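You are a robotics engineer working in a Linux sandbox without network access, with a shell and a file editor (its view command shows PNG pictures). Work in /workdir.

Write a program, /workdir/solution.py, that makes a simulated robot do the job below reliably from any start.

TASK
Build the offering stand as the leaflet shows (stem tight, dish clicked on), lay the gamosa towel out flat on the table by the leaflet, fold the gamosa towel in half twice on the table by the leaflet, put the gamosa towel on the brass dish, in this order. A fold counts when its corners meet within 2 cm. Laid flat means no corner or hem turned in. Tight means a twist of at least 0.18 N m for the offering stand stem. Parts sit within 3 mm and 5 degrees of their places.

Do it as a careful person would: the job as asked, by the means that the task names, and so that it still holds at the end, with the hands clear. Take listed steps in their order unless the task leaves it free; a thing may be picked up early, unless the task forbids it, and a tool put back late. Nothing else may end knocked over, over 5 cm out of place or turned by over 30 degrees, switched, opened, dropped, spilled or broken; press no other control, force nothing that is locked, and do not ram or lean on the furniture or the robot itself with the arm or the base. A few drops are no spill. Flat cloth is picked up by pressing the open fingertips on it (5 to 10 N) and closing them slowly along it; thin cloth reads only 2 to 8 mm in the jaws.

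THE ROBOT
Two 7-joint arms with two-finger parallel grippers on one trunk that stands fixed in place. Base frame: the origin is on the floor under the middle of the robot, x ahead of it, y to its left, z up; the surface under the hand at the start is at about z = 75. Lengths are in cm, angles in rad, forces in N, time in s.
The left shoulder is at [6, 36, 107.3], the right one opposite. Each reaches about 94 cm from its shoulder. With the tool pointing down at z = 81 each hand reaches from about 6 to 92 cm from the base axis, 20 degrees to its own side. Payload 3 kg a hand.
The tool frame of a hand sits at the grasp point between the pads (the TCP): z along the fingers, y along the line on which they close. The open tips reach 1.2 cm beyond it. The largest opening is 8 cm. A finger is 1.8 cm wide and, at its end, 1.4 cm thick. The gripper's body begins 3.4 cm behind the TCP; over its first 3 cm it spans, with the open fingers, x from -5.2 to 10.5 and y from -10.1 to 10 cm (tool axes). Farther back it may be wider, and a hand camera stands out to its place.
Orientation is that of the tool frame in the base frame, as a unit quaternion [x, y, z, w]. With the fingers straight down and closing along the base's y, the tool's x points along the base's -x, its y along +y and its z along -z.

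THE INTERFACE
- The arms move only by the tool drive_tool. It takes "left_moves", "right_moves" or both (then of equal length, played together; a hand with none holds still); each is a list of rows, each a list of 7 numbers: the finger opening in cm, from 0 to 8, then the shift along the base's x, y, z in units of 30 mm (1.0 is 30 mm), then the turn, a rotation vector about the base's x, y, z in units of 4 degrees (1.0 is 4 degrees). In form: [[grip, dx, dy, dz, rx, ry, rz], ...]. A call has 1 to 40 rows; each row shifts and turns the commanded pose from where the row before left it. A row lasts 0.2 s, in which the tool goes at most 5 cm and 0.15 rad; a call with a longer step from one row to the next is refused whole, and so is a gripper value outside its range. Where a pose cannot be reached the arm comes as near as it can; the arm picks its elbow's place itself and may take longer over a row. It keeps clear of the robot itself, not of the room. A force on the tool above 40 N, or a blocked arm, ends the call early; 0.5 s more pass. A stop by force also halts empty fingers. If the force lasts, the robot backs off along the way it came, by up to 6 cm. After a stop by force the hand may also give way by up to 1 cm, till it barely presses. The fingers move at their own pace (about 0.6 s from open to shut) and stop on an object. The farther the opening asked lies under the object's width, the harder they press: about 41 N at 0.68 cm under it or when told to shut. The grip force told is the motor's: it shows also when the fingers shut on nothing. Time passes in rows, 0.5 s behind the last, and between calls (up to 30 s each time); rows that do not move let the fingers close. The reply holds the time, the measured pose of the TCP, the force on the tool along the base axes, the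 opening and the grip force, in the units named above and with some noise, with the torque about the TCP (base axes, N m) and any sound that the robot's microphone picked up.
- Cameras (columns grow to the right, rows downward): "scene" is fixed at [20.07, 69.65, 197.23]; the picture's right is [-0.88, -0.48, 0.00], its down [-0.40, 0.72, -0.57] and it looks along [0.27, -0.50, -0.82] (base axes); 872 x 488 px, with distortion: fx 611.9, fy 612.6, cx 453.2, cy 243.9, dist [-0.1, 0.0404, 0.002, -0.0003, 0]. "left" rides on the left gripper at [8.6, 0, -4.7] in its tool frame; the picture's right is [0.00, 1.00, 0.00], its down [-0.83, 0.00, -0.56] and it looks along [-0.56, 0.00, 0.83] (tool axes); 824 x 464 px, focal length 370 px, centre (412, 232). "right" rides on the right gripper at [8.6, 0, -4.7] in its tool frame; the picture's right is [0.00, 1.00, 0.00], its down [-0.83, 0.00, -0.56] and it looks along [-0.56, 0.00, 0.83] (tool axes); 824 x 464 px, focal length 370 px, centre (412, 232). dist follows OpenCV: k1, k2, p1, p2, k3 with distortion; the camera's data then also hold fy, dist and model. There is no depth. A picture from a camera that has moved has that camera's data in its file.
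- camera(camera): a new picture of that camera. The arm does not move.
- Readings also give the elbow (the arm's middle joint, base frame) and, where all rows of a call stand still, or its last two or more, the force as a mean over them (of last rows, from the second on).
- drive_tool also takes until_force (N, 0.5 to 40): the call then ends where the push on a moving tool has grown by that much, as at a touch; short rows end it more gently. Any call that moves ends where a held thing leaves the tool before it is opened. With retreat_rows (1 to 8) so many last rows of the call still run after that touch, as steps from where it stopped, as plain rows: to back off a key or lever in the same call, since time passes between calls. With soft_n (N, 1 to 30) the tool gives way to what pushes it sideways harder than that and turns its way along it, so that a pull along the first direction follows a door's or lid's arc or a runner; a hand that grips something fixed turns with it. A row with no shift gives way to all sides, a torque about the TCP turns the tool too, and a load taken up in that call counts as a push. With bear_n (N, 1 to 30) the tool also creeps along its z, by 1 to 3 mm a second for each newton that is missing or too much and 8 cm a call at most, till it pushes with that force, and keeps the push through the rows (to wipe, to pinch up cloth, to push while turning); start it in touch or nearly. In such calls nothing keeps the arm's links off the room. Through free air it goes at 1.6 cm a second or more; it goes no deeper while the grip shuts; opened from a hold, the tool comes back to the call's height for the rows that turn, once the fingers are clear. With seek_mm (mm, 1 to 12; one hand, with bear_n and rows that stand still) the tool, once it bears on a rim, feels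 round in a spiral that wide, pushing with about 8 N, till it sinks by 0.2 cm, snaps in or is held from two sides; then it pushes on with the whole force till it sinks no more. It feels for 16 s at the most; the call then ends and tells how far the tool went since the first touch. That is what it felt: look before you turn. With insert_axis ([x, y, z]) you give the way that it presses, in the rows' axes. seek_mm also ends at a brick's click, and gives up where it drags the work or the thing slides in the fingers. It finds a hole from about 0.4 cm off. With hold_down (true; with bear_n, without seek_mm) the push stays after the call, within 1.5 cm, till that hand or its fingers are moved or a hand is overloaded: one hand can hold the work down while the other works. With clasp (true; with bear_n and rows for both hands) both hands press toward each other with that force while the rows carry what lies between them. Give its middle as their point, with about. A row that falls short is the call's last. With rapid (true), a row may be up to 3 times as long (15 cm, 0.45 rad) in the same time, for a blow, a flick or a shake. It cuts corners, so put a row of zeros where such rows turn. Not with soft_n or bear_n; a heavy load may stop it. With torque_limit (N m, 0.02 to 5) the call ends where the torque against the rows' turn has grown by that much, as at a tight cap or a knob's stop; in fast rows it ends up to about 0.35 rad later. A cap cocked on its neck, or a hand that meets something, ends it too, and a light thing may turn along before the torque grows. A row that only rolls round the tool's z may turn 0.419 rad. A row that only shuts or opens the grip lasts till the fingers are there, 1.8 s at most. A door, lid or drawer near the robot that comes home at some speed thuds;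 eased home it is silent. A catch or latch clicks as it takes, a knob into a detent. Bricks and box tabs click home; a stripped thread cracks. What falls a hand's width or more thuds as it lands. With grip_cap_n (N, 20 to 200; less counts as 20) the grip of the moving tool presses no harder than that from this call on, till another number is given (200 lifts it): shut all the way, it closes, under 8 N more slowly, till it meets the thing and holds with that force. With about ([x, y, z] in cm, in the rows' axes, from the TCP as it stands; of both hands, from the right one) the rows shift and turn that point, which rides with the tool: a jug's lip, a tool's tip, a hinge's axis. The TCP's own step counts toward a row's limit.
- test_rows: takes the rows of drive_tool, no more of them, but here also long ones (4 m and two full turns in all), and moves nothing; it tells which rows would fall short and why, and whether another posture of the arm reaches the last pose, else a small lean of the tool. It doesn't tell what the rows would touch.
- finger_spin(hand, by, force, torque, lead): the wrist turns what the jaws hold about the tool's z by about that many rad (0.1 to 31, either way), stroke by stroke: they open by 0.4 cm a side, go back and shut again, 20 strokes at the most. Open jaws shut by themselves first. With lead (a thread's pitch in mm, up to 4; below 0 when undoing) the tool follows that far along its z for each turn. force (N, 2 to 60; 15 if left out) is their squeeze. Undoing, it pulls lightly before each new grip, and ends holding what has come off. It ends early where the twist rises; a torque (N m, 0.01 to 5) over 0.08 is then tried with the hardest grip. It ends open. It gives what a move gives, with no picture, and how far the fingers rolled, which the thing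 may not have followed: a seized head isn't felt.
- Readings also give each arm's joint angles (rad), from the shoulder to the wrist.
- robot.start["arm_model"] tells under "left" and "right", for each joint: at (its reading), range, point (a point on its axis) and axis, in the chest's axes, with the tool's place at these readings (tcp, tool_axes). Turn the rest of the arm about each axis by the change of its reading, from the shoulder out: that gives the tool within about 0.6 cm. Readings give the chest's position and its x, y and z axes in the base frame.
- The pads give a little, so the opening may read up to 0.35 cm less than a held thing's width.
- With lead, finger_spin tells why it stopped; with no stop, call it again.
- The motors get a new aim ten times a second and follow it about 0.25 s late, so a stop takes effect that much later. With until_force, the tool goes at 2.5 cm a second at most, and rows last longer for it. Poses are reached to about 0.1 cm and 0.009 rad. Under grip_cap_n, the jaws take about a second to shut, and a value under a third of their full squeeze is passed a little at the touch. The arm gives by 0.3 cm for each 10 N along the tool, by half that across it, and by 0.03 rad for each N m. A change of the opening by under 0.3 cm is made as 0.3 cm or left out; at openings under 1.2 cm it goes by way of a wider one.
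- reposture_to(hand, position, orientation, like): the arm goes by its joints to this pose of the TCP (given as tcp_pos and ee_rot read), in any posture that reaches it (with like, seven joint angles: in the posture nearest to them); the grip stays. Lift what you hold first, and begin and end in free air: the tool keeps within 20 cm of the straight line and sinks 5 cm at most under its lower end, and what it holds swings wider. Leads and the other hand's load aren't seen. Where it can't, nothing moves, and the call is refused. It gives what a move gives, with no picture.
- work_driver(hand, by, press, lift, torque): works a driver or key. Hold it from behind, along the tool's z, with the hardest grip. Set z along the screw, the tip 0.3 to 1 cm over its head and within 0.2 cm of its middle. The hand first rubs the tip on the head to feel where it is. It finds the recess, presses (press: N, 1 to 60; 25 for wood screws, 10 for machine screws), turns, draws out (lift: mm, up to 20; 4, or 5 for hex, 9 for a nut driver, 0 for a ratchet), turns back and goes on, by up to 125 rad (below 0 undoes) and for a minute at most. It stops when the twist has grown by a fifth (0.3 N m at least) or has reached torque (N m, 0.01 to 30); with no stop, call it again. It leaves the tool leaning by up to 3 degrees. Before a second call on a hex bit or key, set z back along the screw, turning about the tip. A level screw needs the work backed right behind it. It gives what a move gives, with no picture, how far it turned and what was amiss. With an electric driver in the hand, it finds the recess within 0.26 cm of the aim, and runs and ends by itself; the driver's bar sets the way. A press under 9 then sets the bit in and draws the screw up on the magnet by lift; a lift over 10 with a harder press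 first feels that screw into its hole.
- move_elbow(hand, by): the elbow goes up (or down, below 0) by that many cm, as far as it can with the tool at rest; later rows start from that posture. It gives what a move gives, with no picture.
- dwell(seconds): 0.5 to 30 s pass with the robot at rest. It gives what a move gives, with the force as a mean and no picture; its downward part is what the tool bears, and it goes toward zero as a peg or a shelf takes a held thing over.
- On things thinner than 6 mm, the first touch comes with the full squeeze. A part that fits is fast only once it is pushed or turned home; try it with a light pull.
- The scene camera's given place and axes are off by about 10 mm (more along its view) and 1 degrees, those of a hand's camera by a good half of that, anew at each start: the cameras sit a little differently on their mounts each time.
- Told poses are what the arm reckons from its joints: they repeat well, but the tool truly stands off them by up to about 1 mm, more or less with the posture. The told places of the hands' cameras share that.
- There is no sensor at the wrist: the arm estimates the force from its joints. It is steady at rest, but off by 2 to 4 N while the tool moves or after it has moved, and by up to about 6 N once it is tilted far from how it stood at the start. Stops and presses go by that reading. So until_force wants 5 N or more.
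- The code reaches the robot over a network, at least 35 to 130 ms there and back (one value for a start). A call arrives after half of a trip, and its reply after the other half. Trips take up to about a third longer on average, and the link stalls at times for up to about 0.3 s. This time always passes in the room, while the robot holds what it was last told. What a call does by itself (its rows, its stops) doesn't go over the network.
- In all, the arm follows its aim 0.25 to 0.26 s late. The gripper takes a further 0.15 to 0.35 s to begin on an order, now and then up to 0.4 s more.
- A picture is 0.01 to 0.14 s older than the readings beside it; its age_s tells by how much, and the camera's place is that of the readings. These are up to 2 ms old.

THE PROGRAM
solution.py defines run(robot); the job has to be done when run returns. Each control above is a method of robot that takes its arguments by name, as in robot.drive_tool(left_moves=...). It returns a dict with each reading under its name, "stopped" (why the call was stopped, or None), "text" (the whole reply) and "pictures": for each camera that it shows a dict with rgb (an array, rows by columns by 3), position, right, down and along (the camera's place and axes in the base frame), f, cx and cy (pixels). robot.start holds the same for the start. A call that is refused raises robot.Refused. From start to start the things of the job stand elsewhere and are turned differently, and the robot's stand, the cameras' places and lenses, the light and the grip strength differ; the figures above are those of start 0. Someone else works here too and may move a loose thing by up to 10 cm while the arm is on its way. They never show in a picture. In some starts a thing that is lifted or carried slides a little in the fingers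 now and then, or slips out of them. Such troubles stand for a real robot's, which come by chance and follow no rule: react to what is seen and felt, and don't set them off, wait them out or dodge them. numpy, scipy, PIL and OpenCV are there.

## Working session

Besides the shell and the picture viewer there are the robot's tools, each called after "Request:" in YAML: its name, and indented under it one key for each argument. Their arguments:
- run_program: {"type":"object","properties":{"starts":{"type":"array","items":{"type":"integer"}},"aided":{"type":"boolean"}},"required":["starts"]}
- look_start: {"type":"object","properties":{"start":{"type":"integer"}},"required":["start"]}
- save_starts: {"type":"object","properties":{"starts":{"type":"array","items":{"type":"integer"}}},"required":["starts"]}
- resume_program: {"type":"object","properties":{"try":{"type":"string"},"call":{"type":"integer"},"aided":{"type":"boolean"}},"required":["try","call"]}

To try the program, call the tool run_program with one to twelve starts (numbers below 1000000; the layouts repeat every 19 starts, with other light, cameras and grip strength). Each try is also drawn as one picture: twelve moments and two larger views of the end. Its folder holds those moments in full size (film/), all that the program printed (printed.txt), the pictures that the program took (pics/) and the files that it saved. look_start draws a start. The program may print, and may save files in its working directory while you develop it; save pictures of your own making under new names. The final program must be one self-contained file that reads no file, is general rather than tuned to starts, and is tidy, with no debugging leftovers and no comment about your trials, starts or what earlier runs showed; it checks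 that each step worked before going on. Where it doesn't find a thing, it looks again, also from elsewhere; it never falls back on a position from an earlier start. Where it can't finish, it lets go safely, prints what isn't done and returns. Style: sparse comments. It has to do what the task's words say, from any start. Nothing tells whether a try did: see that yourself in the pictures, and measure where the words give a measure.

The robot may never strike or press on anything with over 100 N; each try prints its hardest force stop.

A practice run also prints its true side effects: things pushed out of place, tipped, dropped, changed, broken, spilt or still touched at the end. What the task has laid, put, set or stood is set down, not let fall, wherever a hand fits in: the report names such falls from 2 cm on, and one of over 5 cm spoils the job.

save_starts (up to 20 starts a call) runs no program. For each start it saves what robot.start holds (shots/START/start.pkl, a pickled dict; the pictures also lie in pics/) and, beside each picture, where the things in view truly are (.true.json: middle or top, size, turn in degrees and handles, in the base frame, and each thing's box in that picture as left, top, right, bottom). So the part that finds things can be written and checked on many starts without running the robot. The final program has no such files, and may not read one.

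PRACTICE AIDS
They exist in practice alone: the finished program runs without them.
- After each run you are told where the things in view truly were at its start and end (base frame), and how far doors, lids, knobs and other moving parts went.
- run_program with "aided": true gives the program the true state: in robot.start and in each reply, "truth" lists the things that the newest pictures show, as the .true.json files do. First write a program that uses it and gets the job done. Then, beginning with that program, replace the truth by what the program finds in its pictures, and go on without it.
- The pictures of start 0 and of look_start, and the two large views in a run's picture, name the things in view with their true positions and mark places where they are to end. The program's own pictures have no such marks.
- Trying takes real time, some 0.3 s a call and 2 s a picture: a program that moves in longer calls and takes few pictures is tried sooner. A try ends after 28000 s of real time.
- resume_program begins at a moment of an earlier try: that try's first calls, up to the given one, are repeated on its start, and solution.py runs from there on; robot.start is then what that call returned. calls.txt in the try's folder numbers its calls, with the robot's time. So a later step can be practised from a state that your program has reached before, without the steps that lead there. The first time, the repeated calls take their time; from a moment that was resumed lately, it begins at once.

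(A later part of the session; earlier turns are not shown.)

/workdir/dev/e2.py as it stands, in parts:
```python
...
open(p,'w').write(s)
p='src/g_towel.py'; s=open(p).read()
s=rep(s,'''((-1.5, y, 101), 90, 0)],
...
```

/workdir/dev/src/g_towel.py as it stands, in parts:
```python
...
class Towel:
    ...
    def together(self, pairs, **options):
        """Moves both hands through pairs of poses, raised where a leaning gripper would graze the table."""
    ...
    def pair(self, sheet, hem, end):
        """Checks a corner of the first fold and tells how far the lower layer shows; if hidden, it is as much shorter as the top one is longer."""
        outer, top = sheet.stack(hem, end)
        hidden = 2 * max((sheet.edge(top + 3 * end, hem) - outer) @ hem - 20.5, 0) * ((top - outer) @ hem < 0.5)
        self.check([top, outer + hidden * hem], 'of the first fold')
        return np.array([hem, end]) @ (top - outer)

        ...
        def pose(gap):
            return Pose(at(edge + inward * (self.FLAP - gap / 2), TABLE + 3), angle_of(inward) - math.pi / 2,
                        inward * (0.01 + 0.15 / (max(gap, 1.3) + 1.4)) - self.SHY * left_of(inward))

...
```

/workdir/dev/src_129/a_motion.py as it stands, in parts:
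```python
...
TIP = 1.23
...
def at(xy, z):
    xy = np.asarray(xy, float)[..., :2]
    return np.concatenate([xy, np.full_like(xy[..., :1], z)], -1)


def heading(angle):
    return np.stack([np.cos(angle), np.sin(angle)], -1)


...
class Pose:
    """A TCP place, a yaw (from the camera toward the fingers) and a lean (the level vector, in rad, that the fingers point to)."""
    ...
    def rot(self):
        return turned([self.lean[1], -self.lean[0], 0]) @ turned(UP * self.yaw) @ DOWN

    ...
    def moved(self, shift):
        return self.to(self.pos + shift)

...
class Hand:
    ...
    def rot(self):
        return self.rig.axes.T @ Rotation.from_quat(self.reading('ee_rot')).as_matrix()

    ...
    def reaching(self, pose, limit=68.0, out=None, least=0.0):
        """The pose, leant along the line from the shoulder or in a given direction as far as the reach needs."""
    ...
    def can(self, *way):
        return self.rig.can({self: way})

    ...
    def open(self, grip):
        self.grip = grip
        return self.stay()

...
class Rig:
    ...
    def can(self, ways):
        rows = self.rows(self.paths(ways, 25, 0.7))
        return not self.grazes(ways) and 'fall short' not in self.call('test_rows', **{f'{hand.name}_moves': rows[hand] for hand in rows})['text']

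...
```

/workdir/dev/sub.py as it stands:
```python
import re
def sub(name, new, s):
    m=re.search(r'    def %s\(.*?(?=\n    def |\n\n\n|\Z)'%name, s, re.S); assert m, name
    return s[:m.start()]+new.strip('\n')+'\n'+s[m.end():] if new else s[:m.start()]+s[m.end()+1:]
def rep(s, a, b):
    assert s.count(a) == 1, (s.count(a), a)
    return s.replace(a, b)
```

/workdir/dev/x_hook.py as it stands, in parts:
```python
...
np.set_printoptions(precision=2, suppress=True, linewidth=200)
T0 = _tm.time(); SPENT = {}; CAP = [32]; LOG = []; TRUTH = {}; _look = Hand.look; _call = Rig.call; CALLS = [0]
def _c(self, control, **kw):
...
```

Request:
run_program:
  starts: [0,1,5,7,8,9,13,16,11]
  aided: true

```text
start 0: the program crashed; ended at 54 s after 32 calls; force stops 2, the hardest at 40 N; side effects: xo towel on the floor; picture: runs/130_start0/film.png
truly, at the start (base frame, cm): offering stand foot middle [77.1, -29.2, 80.3], turned -91.0 degrees; petal ring middle [59.9, -17.0, 75.6], turned -21.0 degrees; silver collar middle [61.4, -27.8, 76.0], turned -9.0 degrees; offering stand stem middle [60.2, -37.5, 77.4], turned -160.0 degrees; brass dish middle [74.0, -4.0, 76.7], turned -90.0 degrees; gamosa towel middle [67.5, 26.8, 76.9], its own corners [[61.2, 30.7, 76.1], [61.1, 17.8, 78.3], [70.0, 12.1, 76.1], [73.4, 31.9, 75.1]], 28% lying open; table by the leaflet top [74.5, 0.0, 75.0], turned -90.0 degrees; brass dish top [74.0, -4.0, 76.5], turned -90.0 degrees
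truly, at the end (base frame, cm): offering stand foot middle [77.1, -29.5, 80.3], turned -91.0 degrees; petal ring middle [58.7, -18.6, 75.6], turned -32.0 degrees; silver collar middle [61.4, -27.8, 76.0], turned -9.0 degrees; offering stand stem middle [60.2, -37.5, 77.4], turned -160.0 degrees; brass dish middle [72.5, -8.6, 76.7], turned -90.0 degrees; gamosa towel middle [57.7, 56.0, 1.2], its own corners [[57.0, 63.2, 2.1], [67.1, 55.5, 0.2], [42.8, 58.0, 0.1], [56.4, 59.7, 1.0]], 31% lying open; table by the leaflet top [74.5, 0.0, 75.0], turned -90.0 degrees; brass dish top [72.5, -8.6, 76.5], turned -90.0 degrees; offering stand leaflet middle [100.0, 0.0, 88.3], turned -90.0 degrees
[52.  0.] Traceback (most recent call last):
  File "<frozen runpy>", line 203, in _run_module_as_main
  File "<frozen runpy>", line 88, in _run_code
  File "solution.py", line 1832, in run
    R.park()
    ~~~~~~^^
  File "solution.py", line 232, in park
    self.straighten(self.rig.local([42, 42 * self.side, 0]), 114)
    ~~~~~~~~~~~~~~~^^^^^^^^^^^^^^^^^^^^^^^^^^^^^^^^^^^^^^^^^^^^^^
  File "solution.py", line 217, in straighten
    self.rise(z - 2)
    ~~~~~~~~~^^^^^^^
  File "solution.py", line 212, in rise
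    return self.move(goal, step=3)
           ~~~~~~~~~^^^^^^^^^^^^^^
  File "solution.py", line 195, in move
    return self.rig.move({self: way}, **options)
           ~~~~~~~~~~~~~^^^^^^^^^^^^^^^^^^^^^^^^
  File "solution.py", line 336, in move
    reply = self.drive(self.rows(part), **options)
  File "solution.py", line 308, in drive
    raise Bump('the arm met something')
<run_path>.Bump: the arm met something

start 1: the program ran to its end; ended at 177 s after 107 calls; force stops 0; side effects: xo towel on the floor; picture: runs/130_start1/film.png
truly, at the start (base frame, cm): offering stand foot middle [70.2, -34.2, 80.3], turned -90.0 degrees; petal ring middle [55.2, -24.2, 75.6], turned 9.0 degrees; silver collar middle [54.6, -32.8, 76.0], turned -16.0 degrees; offering stand stem middle [54.6, -42.1, 77.4], turned -167.0 degrees; brass dish middle [69.0, -9.0, 76.7], turned -90.0 degrees; gamosa towel middle [62.5, 21.8, 76.9], its own corners [[56.2, 25.7, 76.1], [56.1, 12.8, 78.3], [65.0, 7.1, 76.1], [68.4, 26.9, 75.1]], 28% lying open; table by the leaflet top [69.5, -5.0, 75.0], turned -90.0 degrees; brass dish top [69.0, -9.0, 76.5], turned -90.0 degrees
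truly, at the end (base frame, cm): offering stand foot middle [70.0, -47.7, 80.3], turned -60.0 degrees; silver collar middle [49.2, -39.4, 76.0], turned -60.0 degrees; offering stand stem middle [53.5, -44.8, 77.4], turned -169.0 degrees; brass dish middle [62.6, -27.5, 76.8], turned -83.0 degrees; gamosa towel middle [56.5, 48.0, 2.0], its own corners [[51.9, 63.5, 0.1], [48.5, 42.9, 0.2], [47.8, 38.2, 1.1], [51.6, 51.5, 0.2]], 26% lying open; table by the leaflet top [69.5, -5.0, 75.0], turned -90.0 degrees; brass dish top [62.6, -27.5, 76.5], turned -83.0 degrees
[48. -4.] fp-30 
 ! sling/fold_along ['l(9,16,86)', 'r(3,4,86)'] [('right', 'meet the other arm; short by 0.3')] l(-29,22,131) r(-17,-31,129) 
 ! sling/fold_along ['l(9,16,87)', 'r(3,4,86)'] [('right', 'meet the other arm; short by 1.0')] l(-29,23,132) r(-19,-28,131) 
 ! sling ['l(9,16,87)', 'r(3,4,86)'] the arm met something l(-30,21,130) r(-19,-28,131) 
 ! sling/fold_along ['l(8,16,88)', 'r(3,4,86)'] [('left', 'meet the other arm; short by 1.1'), ('right', 'meet the other arm; short by 2.3')] l(-31,22,132) r(-19,-28,131) 
 ! sling/fold_along ['l(8,16,88)', 'r(3,4,86)'] [('left', 'meet the other arm; short by 1.2'), ('right', 'meet the other arm; short by 2.4')] l(-31,21,131) r(-19,-28,131) 
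 ! sling ['l(8,16,88)', 'r(3,4,86)'] [('left', 'meet the other arm; short by 1.2'), ('right', 'meet the other arm; short by 2.4')] l(-31,21,131) r(-19,-28,131) FAILED fp-58 
 dish 1.2 offer/<module> 
 dish 1.3 offer/<module>

start 5: the program ran to its end; ended at 163 s after 89 calls; force stops 0; side effects: xo towel on the floor; picture: runs/130_start5/film.png
truly, at the start (base frame, cm): offering stand foot middle [61.0, -40.0, 80.3], turned -91.0 degrees; petal ring middle [43.4, -27.0, 75.6], turned 20.0 degrees; silver collar middle [43.2, -37.3, 76.0], turned -3.0 degrees; offering stand stem middle [45.6, -47.0, 77.5], turned -105.0 degrees; brass dish middle [59.0, -14.0, 76.7], turned -90.0 degrees; gamosa towel middle [52.5, 16.8, 76.9], its own corners [[46.3, 20.7, 76.1], [46.1, 7.8, 78.3], [55.0, 2.0, 76.1], [58.4, 21.8, 75.1]], 28% lying open; table by the leaflet top [59.5, -10.0, 75.0], turned -90.0 degrees; brass dish top [59.0, -14.0, 76.5], turned -90.0 degrees; offering stand leaflet middle [85.0, -10.0, 88.3], turned -90.0 degrees
truly, at the end (base frame, cm): offering stand foot middle [62.3, -50.9, 80.3], turned -67.0 degrees; offering stand stem middle [45.5, -51.1, 77.3], turned -39.0 degrees; brass dish middle [50.8, -32.8, 76.8], turned -67.0 degrees; gamosa towel middle [41.2, 35.4, 1.1], its own corners [[50.3, 46.8, 0.1], [51.9, 27.0, 0.1], [41.6, 34.9, 2.7], [23.8, 43.1, 0.4]], 43% lying open; table by the leaflet top [59.5, -10.0, 75.0], turned -90.0 degrees; brass dish top [50.8, -32.8, 76.5], turned -67.0 degrees; offering stand leaflet middle [85.0, -10.0, 88.3], turned -90.0 degrees
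[ 38. -10.] fp-30 fp-30 
 dish 1.2 offer/<module> 
 dish 1.1 offer/<module>

start 7: the program ran to its end; ended at 170 s after 91 calls; force stops 1, the hardest at 40 N; side effects: xo towel on the floor; picture: runs/130_start7/film.png
truly, at the start (base frame, cm): offering stand foot middle [54.1, -35.2, 80.3], turned -89.0 degrees; petal ring middle [42.4, -23.0, 75.6], turned 6.0 degrees; silver collar middle [40.3, -33.6, 76.0], turned 2.0 degrees; offering stand stem middle [36.5, -42.3, 77.4], turned -161.0 degrees; brass dish middle [54.0, -9.0, 76.7], turned -90.0 degrees; gamosa towel middle [47.5, 21.8, 76.9], its own corners [[41.3, 25.7, 76.1], [41.1, 12.8, 78.3], [50.0, 7.0, 76.1], [53.4, 26.8, 75.1]], 28% lying open; table by the leaflet top [54.5, -5.0, 75.0], turned -90.0 degrees; brass dish top [54.0, -9.0, 76.5], turned -90.0 degrees; offering stand leaflet middle [80.0, -5.0, 88.3], turned -90.0 degrees
truly, at the end (base frame, cm): offering stand foot middle [55.3, -38.1, 80.3], turned -92.0 degrees; silver collar middle [40.3, -33.6, 76.0], turned 2.0 degrees; offering stand stem middle [36.5, -42.3, 77.4], turned -161.0 degrees; brass dish middle [51.2, -20.1, 77.3], turned -67.0 degrees; gamosa towel middle [38.8, 51.0, 0.9], its own corners [[46.0, 67.0, 0.6], [53.3, 49.6, 0.1], [29.0, 49.0, 0.3], [27.7, 61.9, 0.3]], 46% lying open; table by the leaflet top [54.5, -5.0, 75.0], turned -90.0 degrees; brass dish top [51.2, -20.2, 77.1], turned -67.0 degrees
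[32. -5.] fp-44 fp-44 
 dish 1.2 offer/<module> 
 dish 1.3 offer/<module>

start 8: the program ran to its end; ended at 168 s after 91 calls; force stops 0; side effects: xo towel on the floor; picture: runs/130_start8/film.png
truly, at the start (base frame, cm): offering stand foot middle [53.9, -29.9, 80.3], turned -87.0 degrees; petal ring middle [39.5, -19.8, 75.6], turned 3.0 degrees; silver collar middle [40.3, -27.2, 76.0], turned -9.0 degrees; offering stand stem middle [39.0, -37.1, 77.4], turned -150.0 degrees; brass dish middle [54.0, -4.0, 76.7], turned -90.0 degrees; gamosa towel middle [47.5, 26.8, 76.9], its own corners [[41.3, 30.7, 76.1], [41.1, 17.8, 78.3], [50.0, 12.0, 76.1], [53.4, 31.8, 75.1]], 28% lying open; table by the leaflet top [54.5, 0.0, 75.0], turned -90.0 degrees; brass dish top [54.0, -4.0, 76.5], turned -90.0 degrees; offering stand leaflet middle [80.0, 0.0, 88.3], turned -90.0 degrees
truly, at the end (base frame, cm): offering stand foot middle [54.0, -42.8, 80.3], turned -57.0 degrees; petal ring middle [39.4, -20.2, 75.6], turned 2.0 degrees; silver collar middle [34.7, -34.5, 76.0], turned -48.0 degrees; offering stand stem middle [38.5, -39.8, 77.4], turned -137.0 degrees; brass dish middle [47.7, -22.2, 76.8], turned -84.0 degrees; gamosa towel middle [38.0, 55.5, 1.4], its own corners [[43.4, 67.2, 0.1], [32.2, 45.1, 1.9], [24.3, 50.5, 1.0], [32.8, 71.3, 0.1]], 35% lying open; table by the leaflet top [54.5, 0.0, 75.0], turned -90.0 degrees; brass dish top [47.7, -22.2, 76.5], turned -84.0 degrees
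[32.  0.] fp-44 fp-44 
 dish 1.2 offer/<module> 
 dish 1.2 offer/<module>

start 9: the program ran to its end; ended at 172 s after 89 calls; force stops 0; side effects: xo stem on the floor; picture: runs/130_start9/film.png
truly, at the start (base frame, cm): offering stand foot middle [50.0, -35.5, 80.3], turned -90.0 degrees; petal ring middle [35.0, -22.3, 75.6], turned 8.0 degrees; silver collar middle [35.6, -31.8, 76.0], turned -3.0 degrees; offering stand stem middle [31.3, -43.0, 77.4], turned -171.0 degrees; brass dish middle [49.0, -9.0, 76.7], turned -90.0 degrees; gamosa towel middle [42.5, 21.8, 76.9], its own corners [[36.2, 25.7, 76.1], [36.1, 12.8, 78.3], [45.0, 7.1, 76.1], [48.4, 26.8, 75.1]], 28% lying open; table by the leaflet top [49.5, -5.0, 75.0], turned -90.0 degrees; brass dish top [49.0, -9.0, 76.5], turned -90.0 degrees; offering stand leaflet middle [75.0, -5.0, 88.3], turned -90.0 degrees
truly, at the end (base frame, cm): offering stand foot middle [50.1, -47.4, 80.3], turned -65.0 degrees; silver collar middle [30.7, -40.3, 76.0], turned -39.0 degrees; offering stand stem middle [30.2, -9.3, 2.4], turned 127.0 degrees; brass dish middle [42.6, -27.2, 76.8], turned -83.0 degrees; gamosa towel middle [52.9, -29.1, 78.5], its own corners [[53.4, -40.5, 77.3], [48.8, -20.8, 76.7], [54.3, -8.9, 75.1], [45.5, -31.8, 76.7]], 33% lying open; table by the leaflet top [49.5, -5.0, 75.0], turned -90.0 degrees; brass dish top [42.6, -27.2, 76.5], turned -83.0 degrees
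[28. -4.] fp-58 fp-58 
 dish 1.2 offer/<module> 
 dish 1.2 offer/<module>

start 13: the program ran to its end; ended at 166 s after 89 calls; force stops 0; side effects: xo towel on the floor; picture: runs/130_start13/film.png
truly, at the start (base frame, cm): offering stand foot middle [61.3, -19.3, 80.3], turned -89.0 degrees; petal ring middle [42.3, -7.1, 75.6], turned 2.0 degrees; silver collar middle [42.7, -18.5, 76.0], turned -10.0 degrees; offering stand stem middle [44.0, -27.7, 77.4], turned -175.0 degrees; brass dish middle [59.0, 6.0, 76.7], turned -90.0 degrees; gamosa towel middle [52.5, 36.8, 76.9], its own corners [[46.2, 40.7, 76.1], [46.1, 27.8, 78.3], [54.9, 22.1, 76.1], [58.3, 41.9, 75.1]], 28% lying open; table by the leaflet top [59.5, 10.0, 75.0], turned -90.0 degrees; brass dish top [59.0, 6.0, 76.5], turned -90.0 degrees
truly, at the end (base frame, cm): offering stand foot middle [62.2, -30.6, 80.3], turned -59.0 degrees; petal ring middle [41.1, -11.1, 75.6], turned 6.0 degrees; silver collar middle [38.5, -24.7, 76.0], turned -46.0 degrees; offering stand stem middle [43.1, -29.6, 77.4], turned 168.0 degrees; brass dish middle [51.0, -12.2, 76.8], turned -72.0 degrees; gamosa towel middle [55.2, 65.6, 15.5], its own corners [[59.7, 69.9, 2.2], [57.2, 53.8, 14.8], [50.2, 57.6, 3.4], [57.2, 66.8, 20.2]], 21% lying open; table by the leaflet top [59.5, 10.0, 75.0], turned -90.0 degrees; brass dish top [51.0, -12.2, 76.5], turned -72.0 degrees
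[38. 10.] fp-30 fp-30 
 dish 1.2 offer/<module> 
 dish 1.2 offer/<module>

start 16: the program ran to its end; ended at 165 s after 89 calls; force stops 1, the hardest at 40 N; side effects: xo towel on the floor; picture: runs/130_start16/film.png
truly, at the start (base frame, cm): offering stand foot middle [60.3, -29.3, 80.3], turned -91.0 degrees; petal ring middle [44.4, -16.3, 75.6], turned 20.0 degrees; silver collar middle [46.2, -27.7, 76.0], turned 2.0 degrees; offering stand stem middle [45.3, -37.3, 77.4], turned -168.0 degrees; brass dish middle [59.0, -4.0, 76.7], turned -90.0 degrees; gamosa towel middle [52.5, 26.8, 76.9], its own corners [[46.3, 30.7, 76.1], [46.1, 17.8, 78.3], [55.0, 12.0, 76.1], [58.4, 31.8, 75.1]], 28% lying open; table by the leaflet top [59.5, 0.0, 75.0], turned -90.0 degrees; brass dish top [59.0, -4.0, 76.5], turned -90.0 degrees; offering stand leaflet middle [85.0, 0.0, 88.3], turned -90.0 degrees
truly, at the end (base frame, cm): offering stand foot middle [61.1, -31.7, 80.3], turned -91.0 degrees; petal ring middle [43.5, -17.7, 75.6], turned 15.0 degrees; silver collar middle [46.2, -27.7, 76.0], turned 2.0 degrees; offering stand stem middle [45.3, -37.3, 77.4], turned -168.0 degrees; brass dish middle [54.8, -13.7, 77.2], turned -68.0 degrees; gamosa towel middle [51.3, 54.2, 1.4], its own corners [[40.5, 54.7, 1.0], [52.6, 54.4, 1.4], [35.9, 46.1, 0.3], [60.1, 50.5, 2.3]], 29% lying open; table by the leaflet top [59.5, 0.0, 75.0], turned -90.0 degrees; brass dish top [54.9, -13.8, 77.0], turned -68.0 degrees
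[38.  0.] fp-30 fp-30 
 dish 1.2 offer/<module> 
 dish 1.3 offer/<module>

start 11: the program ran to its end; ended at 251 s after 155 calls; force stops 1, the hardest at 40 N; side effects: xo dish on the floor; xo towel on the floor; picture: runs/130_start11/film.png
truly, at the start (base frame, cm): offering stand foot middle [48.1, -34.0, 80.3], turned -132.0 degrees; petal ring middle [44.9, -13.0, 75.6], turned -67.0 degrees; silver collar middle [35.5, -19.0, 76.0], turned -58.0 degrees; offering stand stem middle [29.0, -25.5, 77.4], turned 154.0 degrees; brass dish middle [63.6, -12.7, 76.7], turned -135.0 degrees; gamosa towel middle [80.8, 13.6, 76.9], its own corners [[79.2, 20.8, 76.1], [70.0, 11.8, 78.3], [72.1, 1.5, 76.1], [88.5, 13.0, 75.1]], 28% lying open; table by the leaflet top [66.8, -10.3, 75.0], turned -135.0 degrees; brass dish top [63.6, -12.7, 76.5], turned -135.0 degrees; offering stand leaflet middle [84.8, -28.3, 88.3], turned -135.0 degrees
truly, at the end (base frame, cm): offering stand foot middle [47.8, -34.2, 80.3], turned -131.0 degrees; petal ring middle [43.2, -13.5, 75.6], turned -77.0 degrees; silver collar middle [34.0, -20.4, 76.0], turned -33.0 degrees; offering stand stem middle [29.0, -25.5, 77.4], turned 154.0 degrees; brass dish middle [29.3, 19.0, 4.3], turned -80.0 degrees; gamosa towel middle [93.9, 34.1, 1.0], its own corners [[112.9, 40.4, 0.1], [90.0, 17.2, 0.1], [87.3, 41.1, 3.3], [94.3, 48.0, 0.1]], 51% lying open; table by the leaflet top [66.8, -10.3, 75.0], turned -135.0 degrees; brass dish top [29.3, 19.0, 4.5], turned -80.0 degrees
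[51.  5.] fp-58 
 dish 0.9 draw_out/take_hem 
 dish 0.1 gaze/folded 
 ! clamp/take_hem ['r(6,-5,100)'] [('right', 'meet the other arm; short by 3.9')] l(-34,11,123) r(5,-38,130) 
 ! clamp/take_hem ['r(6,-4,100)'] [('right', 'meet the other arm; short by 3.1')] l(-35,14,121) r(7,-37,127) 
 ! clamp ['r(6,-4,99)'] [('right', 'meet the other arm; short by 2.4')] l(-35,15,118) r(7,-37,127) FAILED 
 ! clamp/take_hem ['r(-1,5,79)'] [('right', 'the arm is stretched; short by 1.9')] l(-35,15,118) r(-6,-29,103) 
 ! clamp/take_hem ['r(-1,5,79)'] [('right', 'the arm is stretched; short by 1.8')] l(-34,12,123) r(-6,-29,103) 
 ! clamp ['r(-1,5,79)'] [('right', 'the arm is stretched; short by 1.7')] l(-34,12,123) r(-6,-29,103) FAILED 
 ! sling/fold_along ['l(13,10,79)', 'r(-1,4,77)'] the arm met something l(-23,-4,118) r(-7,-29,104) 
 ! sling/fold_along ['l(7,13,86)', 'r(-2,4,86)'] [('left', 'meet the other arm; short by 0.7')] l(-27,-5,126) r(-8,-32,122) 
 ! sling/fold_along ['l(7,13,86)', 'r(-2,4,86)'] [('left', 'meet the other arm; short by 2.6'), ('right', 'meet the other arm; short by 0.8')] l(-27,-7,126) r(-14,-33,121) 
 ! sling ['l(7,13,86)', 'r(-2,4,86)'] [('left', 'meet the other arm; short by 2.6'), ('right', 'meet the other arm; short by 0.8')] l(-27,-7,126) r(-14,-33,121) FAILED fp-58 
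 ! clamp/offer ['r(-1,6,87)'] [('right', 'the arm is stretched; short by 1.5')] l(-58,-19,138) r(-6,-28,106) 
 ! clamp/offer ['r(-1,6,87)'] [('right', 'the arm is stretched; short by 2.5')] l(-47,-25,136) r(-6,-28,106) 
 ! clamp ['r(-1,6,87)'] [('right', 'the arm is stretched; short by 2.4')] l(-48,-24,136) r(-6,-28,107) FAILED 
 ! clamp/offer ['r(-1,6,85)'] [('right', 'the arm is stretched; short by 0.9')] l(-48,-24,136) r(-6,-28,106) 
 ! clamp/offer ['r(-1,6,84)'] [('right', 'the arm is stretched; short by 0.9')] l(-45,-25,135) r(-6,-28,106) 
 ! clamp ['r(-1,6,84)'] [('right', 'the arm is stretched; short by 0.7')] l(-46,-25,135) r(-6,-28,106) FAILED 
 dish 1.2 offer/<module> 
 dish 1.1 offer/<module>
```

```bash
cd /workdir/dev; cat > e3.py <<'EOF'
from sub import *
p='src/g_towel.py'; s=open(p).read()
s=sub('sling','''
    def slung(self, place, angle, slope, span, shy):
        hem, ahead, slope = heading(rad(angle)), heading(rad(angle - 90)), rad(slope)
        near = self.right.reaching(Pose(place, rad(angle), ahead * np.clip(slope, 0, self.SLANT)), 70)
        far = place + at(span * hem, 0) + 0.4 * at(ahead * math.sin(slope), -math.cos(slope))
        far = self.left.reaching(Pose(far, rad(angle - 180), -shy * hem), 70)
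        return {hand: pose.moved(-TIP * pose.rot[:, 2]) for hand, pose in ((self.right, near), (self.left, far))}

    def sling(self, stations, span, **options):
        """Moves the held hem through stations: the right fingertips' place, the heading of the hem and the slope of the cloth."""
        for extra in (0, 10, 20, 0):
            pairs = [self.slung(*station, span, self.SHY + rad(extra)) for station in stations]
            if self.rig.can({hand: [pair[hand] for pair in pairs] for hand in self.rig.hands}):
                break
        self.together(pairs, **options)
''',s)
open(p,'w').write(s)
EOF
python3 e3.py; python3 mock.py | tail -1; sed -i 's/CAP = \[32\]/CAP = [24]/' x_hook.py; ./build.sh x_hook.py x_tow.py x_full.py
```

```text
ok
1914 ../solution.py
```

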